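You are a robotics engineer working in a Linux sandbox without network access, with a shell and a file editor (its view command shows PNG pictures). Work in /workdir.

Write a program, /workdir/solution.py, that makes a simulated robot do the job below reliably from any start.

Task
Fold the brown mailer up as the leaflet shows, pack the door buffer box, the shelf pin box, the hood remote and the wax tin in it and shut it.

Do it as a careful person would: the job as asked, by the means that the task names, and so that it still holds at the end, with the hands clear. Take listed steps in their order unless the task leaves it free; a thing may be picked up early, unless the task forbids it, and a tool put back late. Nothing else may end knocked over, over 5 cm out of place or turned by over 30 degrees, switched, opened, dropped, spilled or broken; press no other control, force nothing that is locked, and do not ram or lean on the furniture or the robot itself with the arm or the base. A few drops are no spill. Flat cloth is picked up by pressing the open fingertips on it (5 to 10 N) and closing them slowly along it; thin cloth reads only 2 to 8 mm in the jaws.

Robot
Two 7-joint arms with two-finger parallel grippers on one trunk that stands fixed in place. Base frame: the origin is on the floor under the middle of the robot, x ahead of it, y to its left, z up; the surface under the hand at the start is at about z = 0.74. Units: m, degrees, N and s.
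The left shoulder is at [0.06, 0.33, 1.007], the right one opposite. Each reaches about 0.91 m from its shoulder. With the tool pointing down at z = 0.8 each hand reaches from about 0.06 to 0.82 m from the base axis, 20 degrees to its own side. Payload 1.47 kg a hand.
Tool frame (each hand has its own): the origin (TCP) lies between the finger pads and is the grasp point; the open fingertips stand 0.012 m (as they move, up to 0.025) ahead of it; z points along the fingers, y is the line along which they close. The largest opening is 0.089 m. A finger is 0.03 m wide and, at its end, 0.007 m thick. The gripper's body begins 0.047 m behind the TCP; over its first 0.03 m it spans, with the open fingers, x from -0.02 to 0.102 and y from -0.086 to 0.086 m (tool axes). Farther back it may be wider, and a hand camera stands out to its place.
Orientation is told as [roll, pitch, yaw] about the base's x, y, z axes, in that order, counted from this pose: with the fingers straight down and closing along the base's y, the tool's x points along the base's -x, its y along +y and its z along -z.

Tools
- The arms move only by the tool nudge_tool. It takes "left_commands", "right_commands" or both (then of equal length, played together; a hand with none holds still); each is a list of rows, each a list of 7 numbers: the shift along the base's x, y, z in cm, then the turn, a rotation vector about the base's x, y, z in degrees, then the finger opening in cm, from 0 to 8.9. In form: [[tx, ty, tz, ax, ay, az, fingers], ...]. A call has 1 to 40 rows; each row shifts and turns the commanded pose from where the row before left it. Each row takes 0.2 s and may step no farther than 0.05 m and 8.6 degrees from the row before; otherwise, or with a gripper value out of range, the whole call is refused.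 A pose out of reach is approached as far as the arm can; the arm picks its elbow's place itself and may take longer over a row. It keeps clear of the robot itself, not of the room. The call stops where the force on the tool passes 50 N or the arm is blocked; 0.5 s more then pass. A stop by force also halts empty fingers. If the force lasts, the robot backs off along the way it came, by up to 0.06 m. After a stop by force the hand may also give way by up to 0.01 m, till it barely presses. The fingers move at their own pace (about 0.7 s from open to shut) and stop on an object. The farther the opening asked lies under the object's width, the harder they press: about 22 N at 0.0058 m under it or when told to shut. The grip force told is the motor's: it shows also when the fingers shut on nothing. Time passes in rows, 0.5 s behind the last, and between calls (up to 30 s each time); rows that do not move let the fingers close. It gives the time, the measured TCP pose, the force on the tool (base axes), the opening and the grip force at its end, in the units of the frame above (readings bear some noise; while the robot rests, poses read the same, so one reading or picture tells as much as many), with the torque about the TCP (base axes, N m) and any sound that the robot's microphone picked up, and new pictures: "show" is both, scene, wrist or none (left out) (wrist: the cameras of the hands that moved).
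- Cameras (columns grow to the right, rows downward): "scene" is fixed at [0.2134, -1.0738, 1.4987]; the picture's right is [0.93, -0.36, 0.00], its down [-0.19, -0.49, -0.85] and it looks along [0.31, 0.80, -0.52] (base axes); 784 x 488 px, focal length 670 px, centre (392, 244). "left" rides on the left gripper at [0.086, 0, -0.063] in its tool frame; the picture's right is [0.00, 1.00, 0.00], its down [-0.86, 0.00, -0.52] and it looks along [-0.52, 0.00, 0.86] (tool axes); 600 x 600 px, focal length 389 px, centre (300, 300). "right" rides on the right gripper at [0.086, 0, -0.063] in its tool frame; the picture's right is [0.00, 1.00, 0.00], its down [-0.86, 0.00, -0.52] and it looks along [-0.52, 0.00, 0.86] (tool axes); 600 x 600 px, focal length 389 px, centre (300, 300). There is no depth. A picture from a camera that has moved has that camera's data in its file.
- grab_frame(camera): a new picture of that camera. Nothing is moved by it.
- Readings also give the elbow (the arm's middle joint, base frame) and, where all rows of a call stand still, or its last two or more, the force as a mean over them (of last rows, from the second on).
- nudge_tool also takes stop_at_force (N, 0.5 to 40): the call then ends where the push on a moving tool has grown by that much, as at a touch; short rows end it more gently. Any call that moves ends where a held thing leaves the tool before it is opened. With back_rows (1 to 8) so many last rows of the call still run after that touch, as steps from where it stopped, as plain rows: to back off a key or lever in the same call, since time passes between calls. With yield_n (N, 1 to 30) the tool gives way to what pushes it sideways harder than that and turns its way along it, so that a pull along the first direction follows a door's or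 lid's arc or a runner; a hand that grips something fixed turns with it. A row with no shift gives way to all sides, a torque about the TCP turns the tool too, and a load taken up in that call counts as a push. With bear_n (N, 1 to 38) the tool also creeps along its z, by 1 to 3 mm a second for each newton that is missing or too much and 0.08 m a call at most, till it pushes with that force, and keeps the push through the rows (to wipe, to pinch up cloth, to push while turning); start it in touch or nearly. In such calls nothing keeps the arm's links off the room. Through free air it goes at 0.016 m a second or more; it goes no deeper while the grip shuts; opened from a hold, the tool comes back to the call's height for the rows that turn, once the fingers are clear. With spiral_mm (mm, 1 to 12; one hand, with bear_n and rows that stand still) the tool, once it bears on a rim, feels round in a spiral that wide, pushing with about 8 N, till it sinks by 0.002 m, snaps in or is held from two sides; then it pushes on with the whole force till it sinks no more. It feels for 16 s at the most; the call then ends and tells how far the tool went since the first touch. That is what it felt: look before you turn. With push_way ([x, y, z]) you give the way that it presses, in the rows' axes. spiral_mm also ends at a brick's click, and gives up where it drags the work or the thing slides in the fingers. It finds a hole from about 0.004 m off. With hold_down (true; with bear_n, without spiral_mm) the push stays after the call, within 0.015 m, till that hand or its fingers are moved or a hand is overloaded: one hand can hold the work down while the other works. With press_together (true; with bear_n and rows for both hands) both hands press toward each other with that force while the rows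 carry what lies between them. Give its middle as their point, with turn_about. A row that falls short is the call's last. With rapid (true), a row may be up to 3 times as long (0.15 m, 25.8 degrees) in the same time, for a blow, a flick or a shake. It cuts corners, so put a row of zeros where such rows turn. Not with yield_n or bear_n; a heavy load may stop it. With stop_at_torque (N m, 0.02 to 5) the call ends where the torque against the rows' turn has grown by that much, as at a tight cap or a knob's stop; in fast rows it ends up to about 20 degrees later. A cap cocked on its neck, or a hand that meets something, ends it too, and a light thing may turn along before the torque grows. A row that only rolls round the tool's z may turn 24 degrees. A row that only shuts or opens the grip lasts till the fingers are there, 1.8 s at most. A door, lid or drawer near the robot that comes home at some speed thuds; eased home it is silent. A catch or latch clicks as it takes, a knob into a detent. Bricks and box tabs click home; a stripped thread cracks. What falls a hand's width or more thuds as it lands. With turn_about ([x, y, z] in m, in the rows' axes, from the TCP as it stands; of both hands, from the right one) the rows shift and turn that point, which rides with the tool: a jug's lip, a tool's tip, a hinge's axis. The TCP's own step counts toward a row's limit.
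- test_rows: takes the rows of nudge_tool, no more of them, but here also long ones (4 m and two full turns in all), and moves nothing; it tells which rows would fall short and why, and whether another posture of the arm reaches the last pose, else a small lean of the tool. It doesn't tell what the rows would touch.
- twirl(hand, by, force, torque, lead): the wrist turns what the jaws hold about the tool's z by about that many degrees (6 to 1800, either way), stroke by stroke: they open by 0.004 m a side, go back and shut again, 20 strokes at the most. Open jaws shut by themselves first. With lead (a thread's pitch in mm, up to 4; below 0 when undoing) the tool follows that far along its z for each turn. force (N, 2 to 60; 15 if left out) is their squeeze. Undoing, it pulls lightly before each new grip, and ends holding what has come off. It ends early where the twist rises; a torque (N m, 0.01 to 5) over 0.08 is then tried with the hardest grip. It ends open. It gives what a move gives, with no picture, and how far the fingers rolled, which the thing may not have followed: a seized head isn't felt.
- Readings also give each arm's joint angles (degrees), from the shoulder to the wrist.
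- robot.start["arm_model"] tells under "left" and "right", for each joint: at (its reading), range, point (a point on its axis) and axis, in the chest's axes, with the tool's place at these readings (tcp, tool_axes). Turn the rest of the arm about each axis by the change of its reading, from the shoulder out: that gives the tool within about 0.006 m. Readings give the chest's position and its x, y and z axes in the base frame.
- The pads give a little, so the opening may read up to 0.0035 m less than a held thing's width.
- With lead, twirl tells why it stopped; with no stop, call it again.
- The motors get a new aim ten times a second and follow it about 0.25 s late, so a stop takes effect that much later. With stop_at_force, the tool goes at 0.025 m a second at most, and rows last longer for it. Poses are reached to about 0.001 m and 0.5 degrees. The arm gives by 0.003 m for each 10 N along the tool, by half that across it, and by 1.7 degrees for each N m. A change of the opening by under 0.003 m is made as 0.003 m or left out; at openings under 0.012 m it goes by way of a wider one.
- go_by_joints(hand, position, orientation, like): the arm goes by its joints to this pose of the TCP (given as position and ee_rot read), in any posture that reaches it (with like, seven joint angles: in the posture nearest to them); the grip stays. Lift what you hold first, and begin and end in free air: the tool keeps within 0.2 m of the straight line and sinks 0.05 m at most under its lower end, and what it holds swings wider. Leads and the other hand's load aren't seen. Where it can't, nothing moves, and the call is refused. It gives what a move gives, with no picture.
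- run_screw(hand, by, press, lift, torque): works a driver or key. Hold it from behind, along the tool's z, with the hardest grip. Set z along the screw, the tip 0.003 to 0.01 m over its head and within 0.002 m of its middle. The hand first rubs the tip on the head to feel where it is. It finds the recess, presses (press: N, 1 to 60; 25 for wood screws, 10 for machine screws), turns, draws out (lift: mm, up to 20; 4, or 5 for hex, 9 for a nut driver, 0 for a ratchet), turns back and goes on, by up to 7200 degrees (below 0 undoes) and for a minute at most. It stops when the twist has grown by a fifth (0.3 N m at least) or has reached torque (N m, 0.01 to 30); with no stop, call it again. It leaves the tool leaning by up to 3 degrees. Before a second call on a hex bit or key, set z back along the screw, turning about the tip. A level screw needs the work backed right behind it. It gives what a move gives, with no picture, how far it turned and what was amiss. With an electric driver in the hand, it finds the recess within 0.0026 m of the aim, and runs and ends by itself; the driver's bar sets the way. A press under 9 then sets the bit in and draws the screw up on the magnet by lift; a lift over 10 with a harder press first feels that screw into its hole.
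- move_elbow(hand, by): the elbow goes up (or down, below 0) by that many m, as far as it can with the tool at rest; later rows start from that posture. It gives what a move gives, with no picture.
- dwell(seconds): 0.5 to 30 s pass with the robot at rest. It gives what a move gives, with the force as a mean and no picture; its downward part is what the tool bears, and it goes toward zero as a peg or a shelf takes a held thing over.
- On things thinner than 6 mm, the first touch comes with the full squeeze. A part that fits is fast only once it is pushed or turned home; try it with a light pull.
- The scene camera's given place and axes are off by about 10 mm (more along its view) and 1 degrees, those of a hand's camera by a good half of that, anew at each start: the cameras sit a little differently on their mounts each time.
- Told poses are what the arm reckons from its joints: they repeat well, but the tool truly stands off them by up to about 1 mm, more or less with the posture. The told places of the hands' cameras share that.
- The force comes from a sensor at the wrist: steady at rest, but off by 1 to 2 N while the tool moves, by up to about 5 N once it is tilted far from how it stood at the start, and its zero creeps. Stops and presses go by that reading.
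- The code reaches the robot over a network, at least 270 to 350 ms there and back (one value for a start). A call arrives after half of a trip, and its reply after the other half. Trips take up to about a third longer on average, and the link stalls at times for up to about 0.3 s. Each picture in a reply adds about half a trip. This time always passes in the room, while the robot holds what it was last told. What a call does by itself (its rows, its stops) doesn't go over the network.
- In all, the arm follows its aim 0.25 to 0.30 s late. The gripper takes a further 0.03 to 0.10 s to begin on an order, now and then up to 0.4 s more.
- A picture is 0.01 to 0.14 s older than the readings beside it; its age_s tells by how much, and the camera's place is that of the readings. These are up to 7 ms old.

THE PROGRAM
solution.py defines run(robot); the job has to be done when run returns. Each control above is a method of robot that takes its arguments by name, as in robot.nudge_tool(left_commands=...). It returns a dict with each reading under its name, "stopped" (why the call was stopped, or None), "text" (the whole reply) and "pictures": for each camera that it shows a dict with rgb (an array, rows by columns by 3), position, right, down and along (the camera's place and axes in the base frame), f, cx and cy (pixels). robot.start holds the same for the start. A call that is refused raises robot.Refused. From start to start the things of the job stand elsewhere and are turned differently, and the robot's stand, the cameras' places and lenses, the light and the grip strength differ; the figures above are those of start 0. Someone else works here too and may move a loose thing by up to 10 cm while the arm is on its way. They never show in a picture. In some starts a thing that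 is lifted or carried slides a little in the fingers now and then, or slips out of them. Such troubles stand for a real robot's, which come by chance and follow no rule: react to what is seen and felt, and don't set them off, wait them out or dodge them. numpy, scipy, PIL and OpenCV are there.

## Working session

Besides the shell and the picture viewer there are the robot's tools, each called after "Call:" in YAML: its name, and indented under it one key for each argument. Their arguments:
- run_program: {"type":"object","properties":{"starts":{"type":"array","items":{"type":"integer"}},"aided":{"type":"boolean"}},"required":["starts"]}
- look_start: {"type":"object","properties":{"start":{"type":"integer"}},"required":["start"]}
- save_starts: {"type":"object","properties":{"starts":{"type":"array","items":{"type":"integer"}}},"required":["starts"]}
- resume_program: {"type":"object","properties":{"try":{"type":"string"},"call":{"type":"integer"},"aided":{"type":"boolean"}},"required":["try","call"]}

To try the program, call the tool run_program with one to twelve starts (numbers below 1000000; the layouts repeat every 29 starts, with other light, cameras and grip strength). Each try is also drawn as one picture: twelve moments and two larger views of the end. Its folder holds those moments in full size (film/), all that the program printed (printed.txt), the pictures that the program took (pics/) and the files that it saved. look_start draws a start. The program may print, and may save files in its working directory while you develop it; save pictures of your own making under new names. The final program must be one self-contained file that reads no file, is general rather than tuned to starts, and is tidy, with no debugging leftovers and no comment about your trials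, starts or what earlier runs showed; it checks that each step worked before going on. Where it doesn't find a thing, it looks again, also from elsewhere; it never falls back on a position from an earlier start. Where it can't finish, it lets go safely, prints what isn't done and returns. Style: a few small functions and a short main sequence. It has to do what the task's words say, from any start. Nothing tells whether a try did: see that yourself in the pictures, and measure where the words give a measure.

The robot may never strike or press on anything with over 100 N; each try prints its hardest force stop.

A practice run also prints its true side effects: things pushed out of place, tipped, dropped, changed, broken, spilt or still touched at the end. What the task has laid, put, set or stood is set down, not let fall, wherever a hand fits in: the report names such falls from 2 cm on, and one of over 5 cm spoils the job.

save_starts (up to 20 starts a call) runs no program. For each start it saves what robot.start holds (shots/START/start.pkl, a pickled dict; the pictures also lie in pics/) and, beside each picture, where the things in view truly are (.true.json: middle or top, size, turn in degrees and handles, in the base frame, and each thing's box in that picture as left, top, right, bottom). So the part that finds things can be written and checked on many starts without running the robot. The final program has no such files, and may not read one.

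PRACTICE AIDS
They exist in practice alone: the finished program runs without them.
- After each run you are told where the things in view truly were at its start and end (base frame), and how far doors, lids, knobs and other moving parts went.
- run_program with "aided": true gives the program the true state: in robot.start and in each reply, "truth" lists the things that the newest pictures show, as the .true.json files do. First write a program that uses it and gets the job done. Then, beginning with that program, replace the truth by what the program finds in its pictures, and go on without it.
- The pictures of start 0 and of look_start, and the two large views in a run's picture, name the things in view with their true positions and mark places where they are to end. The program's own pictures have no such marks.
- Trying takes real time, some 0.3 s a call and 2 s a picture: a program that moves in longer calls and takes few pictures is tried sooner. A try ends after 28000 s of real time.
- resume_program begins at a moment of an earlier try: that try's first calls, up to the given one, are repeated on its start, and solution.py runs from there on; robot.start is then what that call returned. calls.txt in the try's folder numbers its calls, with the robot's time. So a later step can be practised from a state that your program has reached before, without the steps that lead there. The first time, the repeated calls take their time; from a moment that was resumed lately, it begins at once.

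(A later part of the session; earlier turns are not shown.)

```bash
cd /workdir; ls; wc -l src/*.py
```

```text
dev
pics
runs
shots
solution.py
src
start0
  225 src/a_geo.py
  319 src/b_see.py
  144 src/c_bot.py
  130 src/d_scene.py
  228 src/e_things.py
  263 src/f_fold.py
  271 src/g_pack.py
 1580 total
```

```bash
cd /workdir; cat src/f_fold.py
```

```text
# ---------------------------------------------------------------- folding the walls

def against(frame, point, side, axes):
    """Shut fingertips beside a point in the card, just touching it from that side."""
    return frame.pose(point + side * (1.5 + 15 * abs(axes[:, 0] @ side) + 7 * abs(axes[:, 1] @ side)), axes)


def come_down(bot, h, pose, height=110):
    """Go over the pose with the fingertips at this height, and down to it."""
    bot.move(h, pose.at_height(height + 25), pose)


def pin_down(bot, h, pose, force=24):
    come_down(bot, h, pose.shifted(15 * UP))
    bot.hold(h, pose, force)


def on_flap(frame, h):
    return frame.pose((0, h * 203, 6), attitude(h * 90, 12, h * 90), 76)


def front_pose(frame, angle, gap=0):
    """The flank of the shut fingers lifts the front wall by its edge, then their tips push on its face."""
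    lean = ramp(angle, [20, 120], [5, 14])
    axes = leaning(-90, [-lean, -ramp(angle, [40, 120], [0, 12])])
    crease, along, below = vec(-59 - gap, -48, 1.5), vec(-cos(angle), 0, sin(angle)), vec(-sin(angle), 0, -cos(angle))
    if angle >= 90 - lean:
        return against(frame, crease + ramp(angle, [78, 130], [49, 46]) * along, below, axes)
    edge = crease + 62 * along + 1.5 * below + (ramp(angle, [0, 4, 20, 45], [0, 1, 1, 0]), 0, 0)
    return frame.pose(edge + axes[:, 2] * ramp(angle, [0, 60], [10, 13]) - 7 * vec(cos(lean), 0, sin(lean)), axes)


def fold_front(bot, scene):
    frame, start = scene.frame, max(scene.folds['front'] - 3, 0)
    park(bot, frame, {LEFT: 0, RIGHT: -90}, width=0)
    pin_down(bot, LEFT, frame.pose((28, -22, 3), attitude(0, 40, 80)))
    first = front_pose(frame, start, 10)
    bot.move(RIGHT, first.shifted(frame.axes @ (0, -80, 0)).at_height(110), first.at_height(90), first)
    bot.move(RIGHT, *[front_pose(frame, a) for a in span(start, 143, 3)], step=4)
    bot.move(RIGHT, *[front_pose(frame, a, 5) for a in span(135, 70, 10)])
    bot.shift(RIGHT, frame.axes @ (-20, -60, 60))
    bot.let_up([LEFT], 60)
    scene.check(any_angle('front', 68))


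def pry(bot, frame, h, edge, crease, normal, axes, force, last):
    """Lift a flat panel by the friction of one pad on its cut edge. Tells whether it came along."""
    def pad(angle, bite, low):
        return frame.pose(crease + rot(axis, angle) @ (edge - crease - bite * normal) + low * UP, axes, 60, normal)

    def push(angle):
        return rot(axis, -angle) @ frame.axes.T @ (bot.force(h) - idle)

    axis = np.cross(edge - crease, UP)
    come_down(bot, h, pad(0, -7, 25), 100)
    idle = bot.force(h)
    low, bite = max(bot.touch(h, pad(0, -7, 0)) - 2, -4.5), 2
    bot.move(h, pad(0, -7, low))
    for _ in range(6):
        low -= push(0)[2] < 2.5
        bot.move(h, pad(0, bite, low), step=1.5)
        missing = force - push(0) @ (normal - 0.6 * UP)
        if missing < 1:
            break
        bite += np.clip(0.8 * missing, 2, 5)
    for angle in range(7, last + 1, 7):
        bite += 0.7 * (angle < 30)
        bot.move(h, *[pad(a, bite, ramp(a, [0, 20], [low, 0.5]))
                      for a in span(angle - 7, angle, 200 / np.linalg.norm(axis))[1:]])
        felt = push(angle) @ normal
        if felt < 1.5:
            break
        bite += np.clip(0.7 * (force - felt), -2, 3)
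    bot.move(h, pad(angle - 4, -10, 0), step=6)
    return felt >= 1.5


def back_pose(frame, angle, gap=None):
    """One open finger behind the right wing leads the lid and the back wall over."""
    axes = leaning(-90, [ramp(angle, [15, 35], [8, 0]), -ramp(angle, [60, 130], [20, 8])])
    gap = -ramp(angle, [8, 12, 30, 45], [0, 3, 3, 0]) if gap is None else gap
    u, z, _ = 167 * level(angle) - ramp(angle, [8, 25], [17, 22]) * level(max(angle, 90))
    return frame.pose((59 + u + gap, -120, 1.5 + z), axes, 76, (1, 0, 0))


def lift_back(bot, scene):
    """Pry the lid off the table by its wing, and push it up as far as the holding hand allows."""
    frame, start = scene.frame, scene.folds['back'] - 2
    park(bot, frame, {LEFT: 90, RIGHT: -108}, width=56)
    pin_down(bot, LEFT, frame.pose((-8, 50, 6), attitude(90, 12, 90), 56))
    if start > 4 or pry(bot, frame, RIGHT, vec(221, -117, 0), vec(59, -117, 0), level(-18),
                        leaning(-108, 6 * level(-18) + 18 * level(-108)), 6, 49):
        start = start if start > 4 else 8
        bot.move(RIGHT, *[back_pose(frame, a, 10) for a in span(start + 27, start, 14)])
        bot.move(RIGHT, back_pose(frame, start, -2), step=6)
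        bot.move(RIGHT, *[back_pose(frame, a) for a in span(start + 2, 82, 2)])
        bot.move(RIGHT, *[back_pose(frame, a) for a in span(75, 30, 8)], step=25)
    bot.shift(RIGHT, frame.axes @ (5, -30, 70))
    bot.let_up([LEFT], 60)
    lying = [{**each, 'floor': 0} for each in any_angle('back', 33)]
    tipped_onto_lid = [{'back': angle, 'floor': angle} for angle in (10, 16, 22)]
    scene.check(lying + tipped_onto_lid, [{'lid': 1}])


def fold_back(bot, scene):
    frame, start = scene.frame, scene.folds['back']
    park(bot, frame, {LEFT: 90, RIGHT: -90}, width=76)
    pin_down(bot, LEFT, on_flap(frame, LEFT))
    first = back_pose(frame, start - 3, 8)
    bot.move(RIGHT, first.shifted(frame.axes @ (0, -60, 70)), first.shifted(50 * UP), first)
    bot.move(RIGHT, *[back_pose(frame, a) for a in span(start, 149, 5)])
    bot.move(RIGHT, *[back_pose(frame, a) for a in span(140, 60, 8)], step=25)
    bot.shift(RIGHT, frame.axes @ (0, -100, 0))
    bot.let_up([LEFT], 60)
    scene.check(any_angle('back', 69), [{'floor': 0}])


def back_ear_pose(frame, s, wall, angle, gap=0):
    """The hand lies low beside the ear, under the wing, and stands up as it comes in."""
    angles, tilt = [20, 45, 70, 90, 115, 140, 165], rot((0, 1, 0), 90 - wall)
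    axes = attitude(s * ramp(angle, angles, [0, 30, 60, 85, 90, 90, 90]), ramp(angle, angles, [45, 42, 36, 24, 16, 16, 22]),
                    s * ramp(angle, angles, [90, 112, 120, 125, 150, 180, 180]))
    behind = level(s * angle)
    point = tilt @ (40 * level(s * (angle + 90)) + ramp(angle, [20, 70], [20, 14]) * UP)
    return against(frame, point + (59, s * 95, 1.5) + gap * behind, tilt @ behind, axes)


def front_ear_pose(frame, s, wall, angle, gap=0):
    """The upright hand turns with the ear, whose wall first stands up under the push and then leans back."""
    wall = ramp(angle, [0, 25, 70, 100], [wall, 88, 88, 62])
    point = rot((0, 1, 0), wall - 90) @ (ramp(angle, [40, 80, 125, 150], [38, 34, 34, 38]) * level(s * (90 - angle))
                                         + ramp(angle, [80, 100], [56, 18]) * UP)
    u, v, _ = point + (-59, s * 95, 0) + (16.5 + gap) * level(s * (180 - angle))
    return frame.pose((u, v, 25), attitude(-s * angle))


def fold_ears(bot, scene, s):
    frame, folds = scene.frame, scene.folds
    park(bot, frame, {s: 0, -s: -s * 90}, width=0)
    pin_down(bot, -s, on_flap(frame, -s))
    if folds['back ear', s] < 65:
        pose, start = partial(back_ear_pose, frame, s, folds['back']), folds['back ear', s] - 15
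        outside = pose(start, 8).shifted(frame.axes @ (10, s * 70, 60))
        bot.move(s, outside.at_height(110), outside, pose(start, 8))
        bot.move(s, *map(pose, [*span(start, 162, 5), *span(150, 70, 8)]))
        bot.shift(s, frame.axes @ (0, s * 40, 60))
    if folds['front ear', s] < 65:
        pose, start = partial(front_ear_pose, frame, s, folds['front']), folds['front ear', s]
        bot.move(s, bot.aim[s].at_height(110), pose(start, 14).at_height(110), pose(start, 14))
        bot.move(s, *map(pose, [*span(start, 162, 5), *span(150, 70, 8)]))
        bot.shift(s, frame.axes @ (0, s * 20, 90))
    bot.let_up([-s], 60)
    scene.check(any_angle('front', folds['front']), any_angle('back', folds['back']),
                any_angle(('back ear', s), 82), any_angle(('front ear', s), 82))


# ---------------------------------------------------------------- rolling the side walls in

def flap_point(outer, top, inner, along):
    """How far out from the side's crease, and how high, a point on the inner wall's back lies."""
    return (63.1 * level(outer) + 6.7 * level(top) + along * level(inner) + 1.5 * level(inner - 90))[:2] + (0, 1.5)


def shut_at(frame, s, out, z):
    """Shut fingertips with their inner face this far out from the side's crease."""
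    return frame.pose((-8, s * (105.3 + out), z), attitude(180))


def astride(frame, s, out, z, width, lean=0):
    """Open fingers astride the side wall, the inner one this far out from its crease."""
    return frame.pose((-8, s * (98.3 + out), z), attitude(180, lean, s * 90), width, (0, -s, 0))


def raising_pose(frame, s, angle, shut, gap=0):
    """The outer finger's pad, or the shut fingers, wedge the flap up by its end and then push on its back."""
    outer = ramp(angle, [22, 67, 94, 136], [0, 14, 45, 92])
    out, z = flap_point(outer, outer + ramp(angle, [22, 67], [0, 10]), angle, 60.4) - 16.4 * level(max(angle, 77))[:2]
    out += gap + 7 * shut - ramp(angle, [20, 28, 70, 100], [5, 8, 8, 0])
    return frame.pose((-5, s * (98.3 + out), z), attitude(180, 13, s * 90),
                      0 if shut else ramp(angle, [40, 80], [60, 26]), (0, s, 0))


def raise_flap(bot, frame, s, angle):
    """Pry a side flap off the table, unless it is off, and push it over. Tells whether it came along."""
    out, up = level(s * 90), angle > 45
    if angle < 15 and not pry(bot, frame, s, 228.5 * out, 165.5 * out, out, attitude(180, 6, s * 90), 7.5, 63):
        return False
    start = min(angle, 85) if up else 20
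    first = raising_pose(frame, s, start, up, 28 if up else 17)
    bot.move(s, first.at_height(bot.aim[s].at[2] - TABLE), first)
    bot.move(s, *[raising_pose(frame, s, a, up) for a in span(start, 136, 4)], step=8)
    bot.move(s, *[astride(frame, s, out, 122, bot.aim[s].width) for out in (20, 105)], shut_at(frame, s, 90, 79), step=20)
    return True


def rolling_pose(frame, s, angle):
    out, z = flap_point(90, ramp(angle, [185, 215], [155, 180]), angle, ramp(angle, [185, 215, 245], [37, 44, 55]))
    return astride(frame, s, out, z, 2 - out, ramp(angle, [185, 215], [13, 0]))


def drawing_pose(frame, h, depth, wall):
    """Open fingertips on the bevels of two ears, this far from their walls, which stand at this angle."""
    u, z, _ = rot(UP, wall) @ (73.9 - 0.53 * depth, depth, 0)
    return frame.pose((0, h * ramp(wall, [60, 90], [100, 97]), z - ramp(wall, [60, 70], [0.5, 1.5])),
                      attitude(h * 90), min(104 + 2 * u, OPEN))


def draw_ears_together(bot, frame, h):
    """Bear lightly on two ears and close the fingers till their walls stand upright; then take a deeper
    hold and do it again. The grip is quicker than the arm, so it is told late. Tells whether the ears are held."""
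    for attempt, (depth, start, end) in enumerate([(44, 54, 84)] + 3 * [(37, 62, 88)]):
        pose = partial(drawing_pose, frame, h, depth)
        bot.move(h, bot.aim[h].shifted(25 * UP), pose(start).shifted(20 * UP))
        bot.touch(h, pose(start))
        bot.move(h, *[pose(a).opened(pose(a - 2).width) for a in span(start + 2, end, 2)], pose(end))
        if attempt and bot.force(h)[2] > 2:
            return True
    return False


def roll_in(bot, frame, s):
    """Crease the standing flap's top, lead its inner wall down and press the tabs home.
    Tells whether the two walls lie together."""
    bot.move(s, *[shut_at(frame, s, *at) for at in ((-2, 79), (-8, 75), (-14, 70), (-16, 66))], step=5)
    bot.move(s, pressed(s, shut_at(frame, s, -19, 66), 11), step=3)
    if frame.local(bot.tip(s))[2] > 68.2:
        bot.let_up([s], 50)
        return False
    bot.move(s, shut_at(frame, s, -15, 65), step=6)
    bot.move(s, astride(frame, s, -30, 70, 70), astride(frame, s, -30, 69, 70, 13),
             *[rolling_pose(frame, s, a) for a in span(185, 245, 6)], step=6, turn=4)
    bot.move(s, *[astride(frame, s, out, 14.5, width) for out, width in ((-18, 20), (-12, 14), (-3, 0))], step=3)
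    thickness = bot.grip(s, 0)
    bot.grip(s, 44)
    bot.shift(s, 70 * UP)
    bot.move(s, shut_at(frame, s, -10, 82))
    bot.move(s, shut_at(frame, s, -10, 67))
    bot.move(s, pressed(s, shut_at(frame, s, -10, 66), 22), step=4)
    bot.move(s, shut_at(frame, s, -10, 68), shut_at(frame, s, -10, 110), step=8)
    return 6 < thickness < 12


def flap_angle(scene, s):
    return sum(scene.folds[name, s] for name in ('outer', 'top', 'inner'))


def fold_side(bot, scene, s):
    """The other hand holds the floor and then the other ears; or, once it is there, the other side wall."""
    frame, second, rolled = scene.frame, flap_angle(scene, -s) > 250, False
    park(bot, frame, {s: 180, -s: -s * 90}, width=30)
    pin_down(bot, -s, frame.pose((-6, -s * 95, 66), attitude(-s * 90)) if second
             else frame.pose((0, -s * 35, 6), attitude(-s * 90, 24, -s * 90), 30))
    if raise_flap(bot, frame, s, flap_angle(scene, s)):
        if not second:
            bot.let_up([-s], 90)
        rolled = (second or draw_ears_together(bot, frame, -s)) and roll_in(bot, frame, s)
    bot.let_up([-s], 50)
    shapes = [(90, 90, 90)] * int(rolled) + [(0, 0, 0), (0, 0, 22), (15, 5, 30), (30, 5, 30), (45, 10, 30), (55, 50, 30), (60, 60, 60)]
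    walls = {'front': 90, 'back': 90, **{(ear, side): 88 for ear in ('front ear', 'back ear') for side in BOTH}}
    scene.check([dict(zip((('outer', s), ('top', s), ('inner', s)), shape)) for shape in shapes],
                [walls] * int(rolled) + [{name: scene.folds[name] for name in walls}])
```

```bash
cd /workdir; cat dev/lg.sh dev/tr.sh; cat src/c_bot.py src/d_scene.py
```

```text
#!/bin/bash
# lg.sh run [regex of folds to hide]
sed -E "s/ (${2:-XX})=[-0-9]+\/[-0-9]+//g; s/\/-99//g; s/the commanded pose is now the measured one//; s/  +/ /g" /workdir/runs/$1/log.txt | cut -c1-190
#!/bin/bash
# tr.sh run from to [q]
awk -v a=$2 -v b=$3 '$1>=a && $1<=b' /workdir/runs/$1/trace.txt | if [ -z "$4" ]; then sed 's/ q\[[^]]*\]//g'; else cat; fi | sed -E 's/ t[0-9]+ / /; s/stopped in r/STOP/; s/<[a-z_]*//; s/\.[0-9]*//g' | sed -E "s/ (${5:-XX})=-?[0-9]+//g" | cut -c1-210


# ---------------------------------------------------------------- the robot

def shoulder(h):
    return vec(60, 330 * h, 1007)


def outward(h, point):
    return level(azimuth_of(point - shoulder(h)))


def fill_in(poses, step, turn):
    """The poses after the first, with more between them where they lie too far apart for a row."""
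    path = []
    for a, b in zip(poses, poses[1:]):
        twist = turn_of(b.axes @ a.axes.T)
        count = max(1, int(np.ceil(max(np.linalg.norm(b.at - a.at) / step, np.linalg.norm(twist) / turn) - 1e-6)))
        path += [Pose(a.at + (b.at - a.at) * k, Rotation.from_rotvec(twist * k, degrees=True).as_matrix() @ a.axes,
                      a.width + (b.width - a.width) * k) for k in np.arange(1, count + 1) / count]
    return path


def row(a, b):
    return np.r_[(b.at - a.at) / 10, turn_of(b.axes @ a.axes.T), np.clip(b.width, 0, OPEN) / 10].tolist()


def swing(h, start, goal):
    """The way between two poses on which the wrist rolls the way round that it can."""
    rolls, leans = (np.array(part) for part in zip(*[(roll_of(h, p.axes), lean_of(p.axes)) for p in (start, goal)]))
    return [Pose(start.at + (goal.at - start.at) * k, leaning(-h * (rolls @ (1 - k, k)), (1 - k, k) @ leans),
                 goal.width) for k in np.linspace(0, 1, int(np.ptp(rolls) / 90) + 2)[1:]]


class Bot:
    """The robot in mm, with the pose that each hand was last told."""

    def __init__(self, robot):
        self.robot, self.reply = robot, robot.start
        self.cameras = {h: Camera() for h in BOTH}
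        self.aim = {h: self.pose(h) for h in BOTH}

    def read(self, h, name):
        return np.array(self.reply[f'{NAME[h]}_{name}'])

    def pose(self, h):
        axes = Rotation.from_euler('xyz', self.read(h, 'ee_rot'), degrees=True).as_matrix() @ TOOL_DOWN
        return Pose(self.read(h, 'position') * 1000, axes, min(float(self.read(h, 'width')) * 1000, OPEN))

    def force(self, h):
        return self.read(h, 'contact_force')

    def tip(self, h):
        at, axes, width = self.pose(h)
        return at + axes[:, 2] * tip_length(width)

    def aim_here(self, h):
        self.aim[h] = self.pose(h).opened(self.aim[h].width)

    def fell_short(self, h):
        pose, aim = self.pose(h), self.aim[h]
        return (np.linalg.norm(pose.at - aim.at) > 5 + np.linalg.norm(self.force(h))
                or np.linalg.norm(turn_of(pose.axes @ aim.axes.T)) > 4)

    def move_both(self, ways, step=35, turn=7, **options):
        """Lead each hand through its poses. Tells whether they got to the end."""
        paths = {h: fill_in([self.aim[h], *way], step, turn) for h, way in ways.items()}
        count = max(map(len, paths.values()))
        for first in range(0, count, 40):
            rows = {}
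            for h, path in paths.items():
                poses = [self.aim[h]] + [path[min(i, len(path) - 1)] for i in range(first, min(first + 40, count))]
                rows[NAME[h] + '_commands'], self.aim[h] = list(map(row, poses, poses[1:])), poses[-1]
            self.reply = self.robot.nudge_tool(**rows, **options)
            short = [h for h in paths if self.reply['stopped'] or 'bear_n' not in options and self.fell_short(h)]
            for h in paths if 'bear_n' in options else short:
                self.aim_here(h)
            if short:
                return False
        return True

    def move(self, h, *way, **options):
        return self.move_both({h: way}, **options)

    def shift(self, h, by, **options):
        return self.move(h, self.aim[h].shifted(by), **options)

    def grip(self, h, width):
        self.move(h, self.aim[h].opened(width))
        return self.pose(h).width

    def travel(self, stops):
        """Take each hand through free air by way of its stops. Tells whether they got there."""
        ways = {h: [pose for a, b in zip([self.aim[h], *way], way) for pose in swing(h, a, b)]
                for h, way in stops.items()}
        return self.move_both(ways, turn=8.4)

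    def jump(self, h, pose):
        """Go to the pose by the joints, with the elbow high and well away from the other arm."""
        angles = Rotation.from_matrix(pose.axes @ TOOL_DOWN).as_euler('xyz', degrees=True)
        like = [5, -10, 0, 110, 0, 75, 10 - roll_of(h, pose.axes)]
        try:
            self.reply = self.robot.go_by_joints(hand=NAME[h], position=(pose.at / 1000).tolist(),
                                                 orientation=angles.tolist(), like=like)
            self.aim_here(h)
        except self.robot.Refused:
            self.travel({h: [pose]})

    def view(self, h):
        return View(self.robot.grab_frame(camera=NAME[h])['pictures'][NAME[h]], self.cameras[h])

    def touch(self, h, pose):
        """Lower the hand past the pose till it touches. Tells how high above the pose that was."""
        self.move(h, pose.shifted(6 * UP))
        self.move(h, pose.shifted(-8 * UP), step=1.5, stop_at_force=2.5)
        return self.pose(h).at[2] - pose.at[2]

    def bear(self, h, force):
        """Press down and keep pressing, making up for the way the arm gives outward."""
        give = 0.33 * force * outward(h, self.aim[h].at)
        self.move(h, *[self.aim[h].shifted(-k * give) for k in (0, 0.2, 0.5, 0.75, 0.9, 1, 1, 1, 1, 1)],
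                  bear_n=force, hold_down=True, push_way=[0, 0, -1])

    def hold(self, h, pose, force):
        self.touch(h, pose)
        self.bear(h, force)

    def let_up(self, hands, height):
        """Ease off what the hands press on, and lift them."""
        goals, ways = {h: self.pose(h).opened(self.aim[h].width).shifted(height * UP) for h in hands}, {}
        for h in hands:
            ease = max(self.force(h)[2], 0) * (0.33 * outward(h, self.aim[h].at) + UP / 1.5)
            ways[h] = [self.aim[h].shifted(k * ease) for k in (0.25, 0.5, 0.75, 1, 1)]
        self.move_both(ways)
        for _ in range(3):
            for h in hands:
                self.aim_here(h)
            if self.move_both({h: [goal] for h, goal in goals.items()}, step=12):
                return


def pressed(h, pose, depth):
    """The aim that presses down at the pose, making up for the way the arm gives outward."""
    return pose.shifted(-depth * (UP + 0.45 * outward(h, pose.at)))


# ---------------------------------------------------------------- keeping track

# Where the right hand looks from: its fingertips, its camera's azimuth and its lean toward that.
SURVEY = [((395, -230, 410), 165, 12), ((620, -170, 280), 0, 0), ((560, -114, 305), -90, 0)]
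OTHER_LOOKS = [((560, -420, 300), -90, 0), ((640, -300, 300), 180, 0), ((480, -380, 280), 0, 0)]


def look_poses(look):
    (x, y, z), camera, lean = look
    return {h: BASE.pose((x, -h * y, z), attitude(-h * camera, lean, -h * camera), OPEN) for h in BOTH}


def both_views(bot):
    """Pictures from both hands, which are in free air. An elbow that has wandered off is brought back first."""
    for h in BOTH:
        if abs(bot.read(h, 'joint angles')[2]) > 20:
            bot.jump(h, bot.aim[h])
    return [bot.view(h) for h in BOTH]


def views_from(bot, poses):
    high = {h: bot.aim[h].at_height(max(bot.aim[h].at[2] - TABLE, 260)) for h in poses}
    bot.travel({h: [high[h], pose] for h, pose in poses.items()})
    return both_views(bot)


def park(bot, frame, cameras, height=130, width=None):
    """Take the hands up and out beside the mailer, and turn their cameras to these azimuths there."""
    stops = {}
    for h, camera in cameras.items():
        aim = bot.aim[h]
        goal = Pose(frame.world((-15, h * 255, height)), frame.axes @ attitude(camera),
                    aim.width if width is None else width)
        risen = aim.at_height(max(aim.at[2] - TABLE, 130))
        stops[h] = [risen, risen._replace(at=vec(*goal.at[:2], risen.at[2]),
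                                          axes=attitude(-h * roll_of(h, aim.axes))), goal]
    bot.travel(stops)


def any_angle(name, expected, most=110):
    """Choices for a crease: the expected angle first."""
    return [{name: angle} for angle in (expected, *range(0, most + 1, 8))]


class Scene:
    """What is known of the table, the mailer and the things."""

    def __init__(self, bot):
        self.bot = bot
        for h, pose in look_poses(SURVEY[0]).items():
            bot.grip(h, OPEN)
            bot.jump(h, pose)
        views = []
        for look in SURVEY + OTHER_LOOKS:
            views += views_from(bot, look_poses(look))
            if len(views) >= 2 * len(SURVEY):
                self.mailer, seen = fit_mailer(views, search_mailer(views, {}), calibrate=True,
                                               reaches=(24, 16, 10, 6, 4, 3, 3))
                self.things = {name: search_thing(name, views, DESK) for name in KINDS}
                if seen > 0.5 and all(self.things.values()):
                    break
        else:
            raise Failed('the mailer and the four things were not all found')
        bare = bare_table(views)
        self.edge = near_edge(bare)
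        covered = sum(DESK.footprint(each) for each in (self.mailer, *self.things.values()))
        self.table = bare | (distance_from(covered) < 25) & (self.edge.local(DESK.points)[..., 0] > 0)
        self.goal = work_place(self)

    @property
    def frame(self):
        return self.mailer.frame

    @property
    def folds(self):
        return self.mailer.folds

    @property
    def is_box(self):
        return self.folds['outer', LEFT] > 80

    def check(self, *choices):
        """Look at the mailer from both sides; measure its place, and its creases among these choices."""
        height = 340 if self.is_box else 250
        for turn in (0, 45, -45):
            beside = Frame(*self.frame.world(MIDDLE / 2)[:2], self.edge.yaw)
            park(self.bot, beside, {h: h * (90 + turn) for h in BOTH}, height, OPEN)
            views = both_views(self.bot)
            mailer = Mailer(self.frame, {**self.folds, **{k: v for each in choices for k, v in each[0].items()}})
            for _ in range(3):
                for each in choices:
                    mailer = choose_folds(views, mailer, each)
                loose = [name for name, angle in mailer.folds.items() if angle]
                mailer, seen = fit_mailer(views, slide_mailer(views, mailer), loose)
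            if seen > 0.4:
                self.mailer = mailer
                return seen
        raise Failed('the mailer is not as it should be')

    def in_box(self, thing):
        u, v, _ = self.frame.local(thing.frame.origin)
        return abs(u) < 50 and abs(v) < 85 and self.is_box

    def search(self, name, likely=None):
        """Look for a thing from one place after another; a faint match counts only if there is no other."""
        for look in SURVEY[::-1] + OTHER_LOOKS:
            thing = search_thing(name, views_from(self.bot, look_poses(look)), DESK)
            if thing:
                likely = Thing(name, thing.frame, 3 * self.in_box(thing))
                break
        if likely is None:
            raise Failed(f'the {name} was not found')
        self.things[name] = likely
        self.check()


def distance_from(mask):
    return cv2.distanceTransform(np.uint8(mask == 0), cv2.DIST_L2, 5) * DESK.step


def until(done, step, what, tries=3):
    """Repeat the step till it is seen to be done."""
    for _ in range(tries):
        if done():
            return
        step()
    if not done():
        raise Failed(f'{what} did not work')
```

```bash
cd /workdir; for s in 580 582; do echo == $s; dev/lg.sh 073_start$s | cut -c1-260 | tail -22; done
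```

```text
== 580
== 85 fold_back t=189
#99 F(488.4,-59.6,-0.7) 0.90 err[-0.6 0.4 0.3] f=65/68 b=65/66 l=8
== 99 fold_ears -1 t=222
#117 F(488.8,-58.9,-0.6) 0.85 err[-0.2 1.1 0.4] f=56/59 b=55/55 l=4 feR=81/79 beR=77/77
== 117 fold_ears 1 t=281
 >123 stopped in row 11 (left hand): the force on the tool passed its limit at 50 N (the readings are from after the stop); the commanded pose is now the me
#135 F(461.6,-105.2,2.9) 0.87 err[-1.4 -0.2 -0.1] f=56/59 b=62/62 l=4/4 beL=82 feR=82/79 beR=77/76
== 135 fold_ears 1 t=340
#150 F(461.8,-105.4,2.9) 0.86 err[-1.2 -0.4 -0.1] f=55/59 b=62/62 l=4 feL=83/81 beL=82/37 feR=83/79 beR=76/76
== 150 fold_side -1 t=382
 roll_in False
#196 F(462.6,-97.7,4.1) 0.83 err[-0.4 -0.7 0.1] f=66/68 b=62/61 l=5 feL=83/81 beL=81/37 feR=83/79 beR=75 oR=49/50 toR=49/26 iR=30/20
== 196 fold_side -1 t=490
 roll_in False
#225 F(463.0,-97.6,4.4) 0.79 err[-1. -0.6 -0.6] f=67/69 b=62/61 l=4 feL=82 beL=80/37 feR=83/79 beR=75/77 oR=48/48 toR=49/27 iR=30/22
== 225 fold_side -1 t=570
 roll_in False
#254 F(464.5,-97.4,5.1) 0.77 err[-1.5 -0.4 0.1] f=67/69 b=62/61 l=3 feL=82 beL=80/37 feR=83/79 beR=74/77 oR=49/49 toR=49/27 iR=30/23
== 254 fold_side -1 t=648
 roll_in False
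#283 F(464.8,-97.5,5.1) 0.79 err[-1.2 -0.5 0.1] f=66/69 b=62/61 l=3 feL=82 beL=80/37 feR=83/79 beR=75/77 oR=47/48 toR=49/26 iR=30/24
FAILED Failed('rolling the right wall in did not work') ['guarded:1602', 'f:1701', 'do_job:1697']
== 582
== 155 fold_ears 1 t=346
#174 F(487.0,-2.7,-1.2) 0.92 err[ 0. -0.7 -0.2] f=57/60 b=54/54 feL=84/78 beL=83/78 feR=82/79 beR=77/78
== 174 fold_side -1 t=406
 SHORT 216 right [1.1 3.5 8. ] [ 0.2 -0.5 0.2] [0.4 0.7 0.6] [ -28. 35. 60. 124. -44. 46. -119.]
 SHORT 217 right [-1.6 -4.4 -8.5] [-0.1 0.2 -0. ] [ 0.1 -0.3 -0.6] [ -37. 28. 70. 123. -35. 52. -125.]
 roll_in False
#227 F(514.4,-116.2,-1.2) 0.92 err[ 0.4 0.8 -0.2] f=70/70 b=65/65 l=1/1 feL=83 beL=83 feR=82/79 beR=78/78 oR=40/40 toR=28/24 iR=37/52
== 227 pull_out -1 t=567
 not seen door buffer box [0.567, -0.375, 0.748]
#246 F(514.6,-116.7,-1.1) 0.96 err[ 0.6 0.3 -0.1] f=70/70 b=65/64 l=-1 feL=81/76 beL=85/78 feR=80 beR=76/78 oR=41/40 toR=27/24 iR=37/52
#253 aside door buffer box F(568.0,-374.0,296.0) [ 605. -406.]
#269 aside hood remote F(711.6,-335.6,228.0) [ 707. -361.]
== 278 fold_side -1 t=678
 roll_in False
#315 F(517.1,-47.7,-1.6) 0.83 err[ 0.1 -0.7 0.4] f=68/68 b=64/64 l=1/1 feL=82/77 beL=85/78 feR=79 beR=79 oR=13 toR=6 iR=31/66
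== 315 fold_side -1 t=804
 roll_in False
#351 F(516.4,-48.1,-2.3) 0.94 err[ 0.4 -0.1 -0.3] f=69/70 b=67/66 l=-2 feL=84/78 beL=87/78 feR=78/70 beR=78/71 oR=14 toR=22/17 iR=50/63
== 351 fold_side -1 t=945
 roll_in False
#387 F(511.7,-47.3,-6.0) 0.98 err[ 0.7 -0.3 -0. ] f=69/69 b=67/66 l=2 feL=84/78 beL=87/78 feR=78 beR=76/72 oR=12/12 toR=22/15 iR=51/59
FAILED Failed('rolling the right wall in did not work') ['guarded:1602', 'f:1701', 'do_job:1697']
```

```bash
cd /workdir; dev/tr.sh 073_start580 117 150 "" 'oR|toR|iR|oL|toL|iL'; dev/lg.sh 073_start580 | head -12
```

```text
118 travel |L [-15 254 104] F[0 -0 0] w0 |R [-14 -254 105] F[0 0 0] w0 T[0 -1] 0 feR=79 beR=77 f=59 b=55
119 come_down |R [0 -201 20] F[0 0 0] w76 T[0 -1] 0 beR=77 feR=79 b=55 f=59
120 touch |R [0 -201 11] F[-0 0 0] w76 T[0 -1] 0 feR=79 beR=77 f=59 b=55
121 touch STOP |R [0 -202 6] F[-0 0 0] w76 T[0 -1] 0 feR=79 beR=77 f=59 b=55
122 bear |R [-0 -202 5] F[0 3 24] w78 T[0 -1] 0 feR=79 beR=77 f=59 b=55
123 fold_ears STOP |L [96 128 4] F[0 1 3] w0 |r [0 -202 6] F[-0 0 3] w76 T[0 -1] 0 feR=79 beR=77 b=56 f=59
124 fold_ears |L [34 76 34] F[0 0 0] w0 |r [0 -202 5] F[-0 -1 5] w76 T[-26 -48] 3 beL=66 beR=76 feR=79 b=62 f=59
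125 fold_ears |L [41 123 31] F[0 -0 0] w0 |r [0 -202 5] F[-0 -1 5] w76 T[-26 -47] 3 beL=37 beR=76 feR=79 b=62 f=59
126 fold_ears |L [39 164 90] F[0 -0 0] w0 |r [0 -202 5] F[-0 -1 5] w76 T[-26 -47] 3 beR=76 feR=79 beL=37 b=62 f=59
127 fold_ears |L [-120 130 24] F[0 -0 0] w0 |r [0 -202 5] F[-0 -1 5] w76 T[-26 -47] 3 beR=76 feR=79 f=59 b=62
128 fold_ears |L [-33 79 24] F[-0 -0 0] w0 |r [0 -202 5] F[-0 -1 5] w76 T[-26 -47] 3 beL=37 beR=76 feR=79 b=62 f=59
129 fold_ears |L [-33 121 24] F[-0 -0 0] w0 |r [0 -202 5] F[-0 -1 5] w76 T[-26 -47] 3 beR=76 beL=37 feR=79 b=62 f=59
130 fold_ears |L [-33 141 114] F[-0 -0 0] w0 |r [0 -202 5] F[-0 -1 4] w76 T[-26 -47] 3 beR=76 feR=79 beL=37 b=62 f=59
131 let_up |R [1 -202 7] F[-0 -0 0] w76 T[-25 -46] 3 beR=76 feR=79 beL=37 b=62 f=59
132 let_up |R [-0 -201 65] F[0 0 0] w76 T[-25 -46] 3 beR=76 feR=79 beL=37 b=62 f=59
133 travel |L [10 254 237] F[0 0 0] w89 |R [14 -254 238] F[0 -0 0] w89 T[-25 -46] 3 beR=76 feR=79 l=4 b=62 f=59
136 travel |L [-15 254 104] F[0 -0 0] w0 |R [-16 -254 106] F[-0 0 0] w0 T[1 0] 0 feR=79 beL=37 beR=76 f=59 b=62
137 come_down |R [-0 -201 21] F[-0 -0 0] w76 T[1 0] 0 beR=76 feR=79 b=62 f=59
138 touch |R [-0 -202 12] F[-0 -0 0] w76 T[1 0] 0 beR=76 feR=79 b=62 f=59
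139 touch STOP |R [-0 -202 6] F[0 -0 0] w76 T[1 0] 0 beR=76 feR=79 b=62 f=59
140 bear |R [-1 -202 5] F[-1 2 25] w79 T[1 0] 0 feR=79 beR=76 f=59 b=62
141 fold_ears |L [-121 133 24] F[0 -0 0] w0 |r [-1 -202 5] F[-0 2 22] w79 T[1 0] 0 feR=79 beR=76 f=59 b=62
142 fold_ears |L [-34 81 24] F[0 -0 0] w0 |r [-1 -202 5] F[-0 2 23] w79 T[1 0] -0 feL=138 f=58 beL=37 feR=79 beR=76 b=62
143 fold_ears |L [-34 122 24] F[-0 -0 0] w0 |r [-1 -202 5] F[-0 2 23] w79 T[1 0] -0 feL=81 beL=37 feR=79 beR=76 f=59 b=62
144 fold_ears |L [-34 142 114] F[-0 0 0] w0 |r [-1 -202 5] F[-0 2 23] w79 T[1 0] -0 feL=81 feR=79 beR=76 beL=37 f=59 b=62
145 let_up STOP |R [-0 -202 5] F[0 -0 3] w75 T[1 0] -0 feL=81 feR=79 beR=76 beL=37 f=59 b=62
146 let_up |R [-1 -203 63] F[-0 -0 0] w74 T[1 0] -0 feL=81 feR=79 beR=76 beL=37 f=59 b=62
147 travel |L [24 255 235] F[0 -0 -0] w89 |R [-0 -254 236] F[0 -0 0] w89 T[1 0] 0 beL=37 feR=79 beR=76 feL=81 b=62 f=59
148 jump |L [25 255 237] F[-0 -0 -0] w89 T[1 0] 0 beL=37 feR=79 beR=76 feL=81 b=62 f=59
#13 F(527.7,-102.4,-9.6) 0.00 err[-1.3 -0.4 -0.2] 
edge F(388.3,0.0,0.0)
== 13 drag t=22
#20 aside wax tin F(743.0,78.0,0.0) [677. 134.]
#40 F(486.7,-60.4,-0.8) 0.79 err[-1.3 -0.4 0.1] 
== 40 fold_front t=83
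#55 F(489.9,-60.0,0.0) 0.93 err[-1.1 -0. 0. ] f=66/68
== 55 lift_back t=124
#85 F(489.1,-60.1,-0.6) 0.88 err[-0.9 -0.1 -0. ] f=65/68 b=29/29 l=6
== 85 fold_back t=189
#99 F(488.4,-59.6,-0.7) 0.90 err[-0.6 0.4 0.3] f=65/68 b=65/66 l=8
== 99 fold_ears -1 t=222
```

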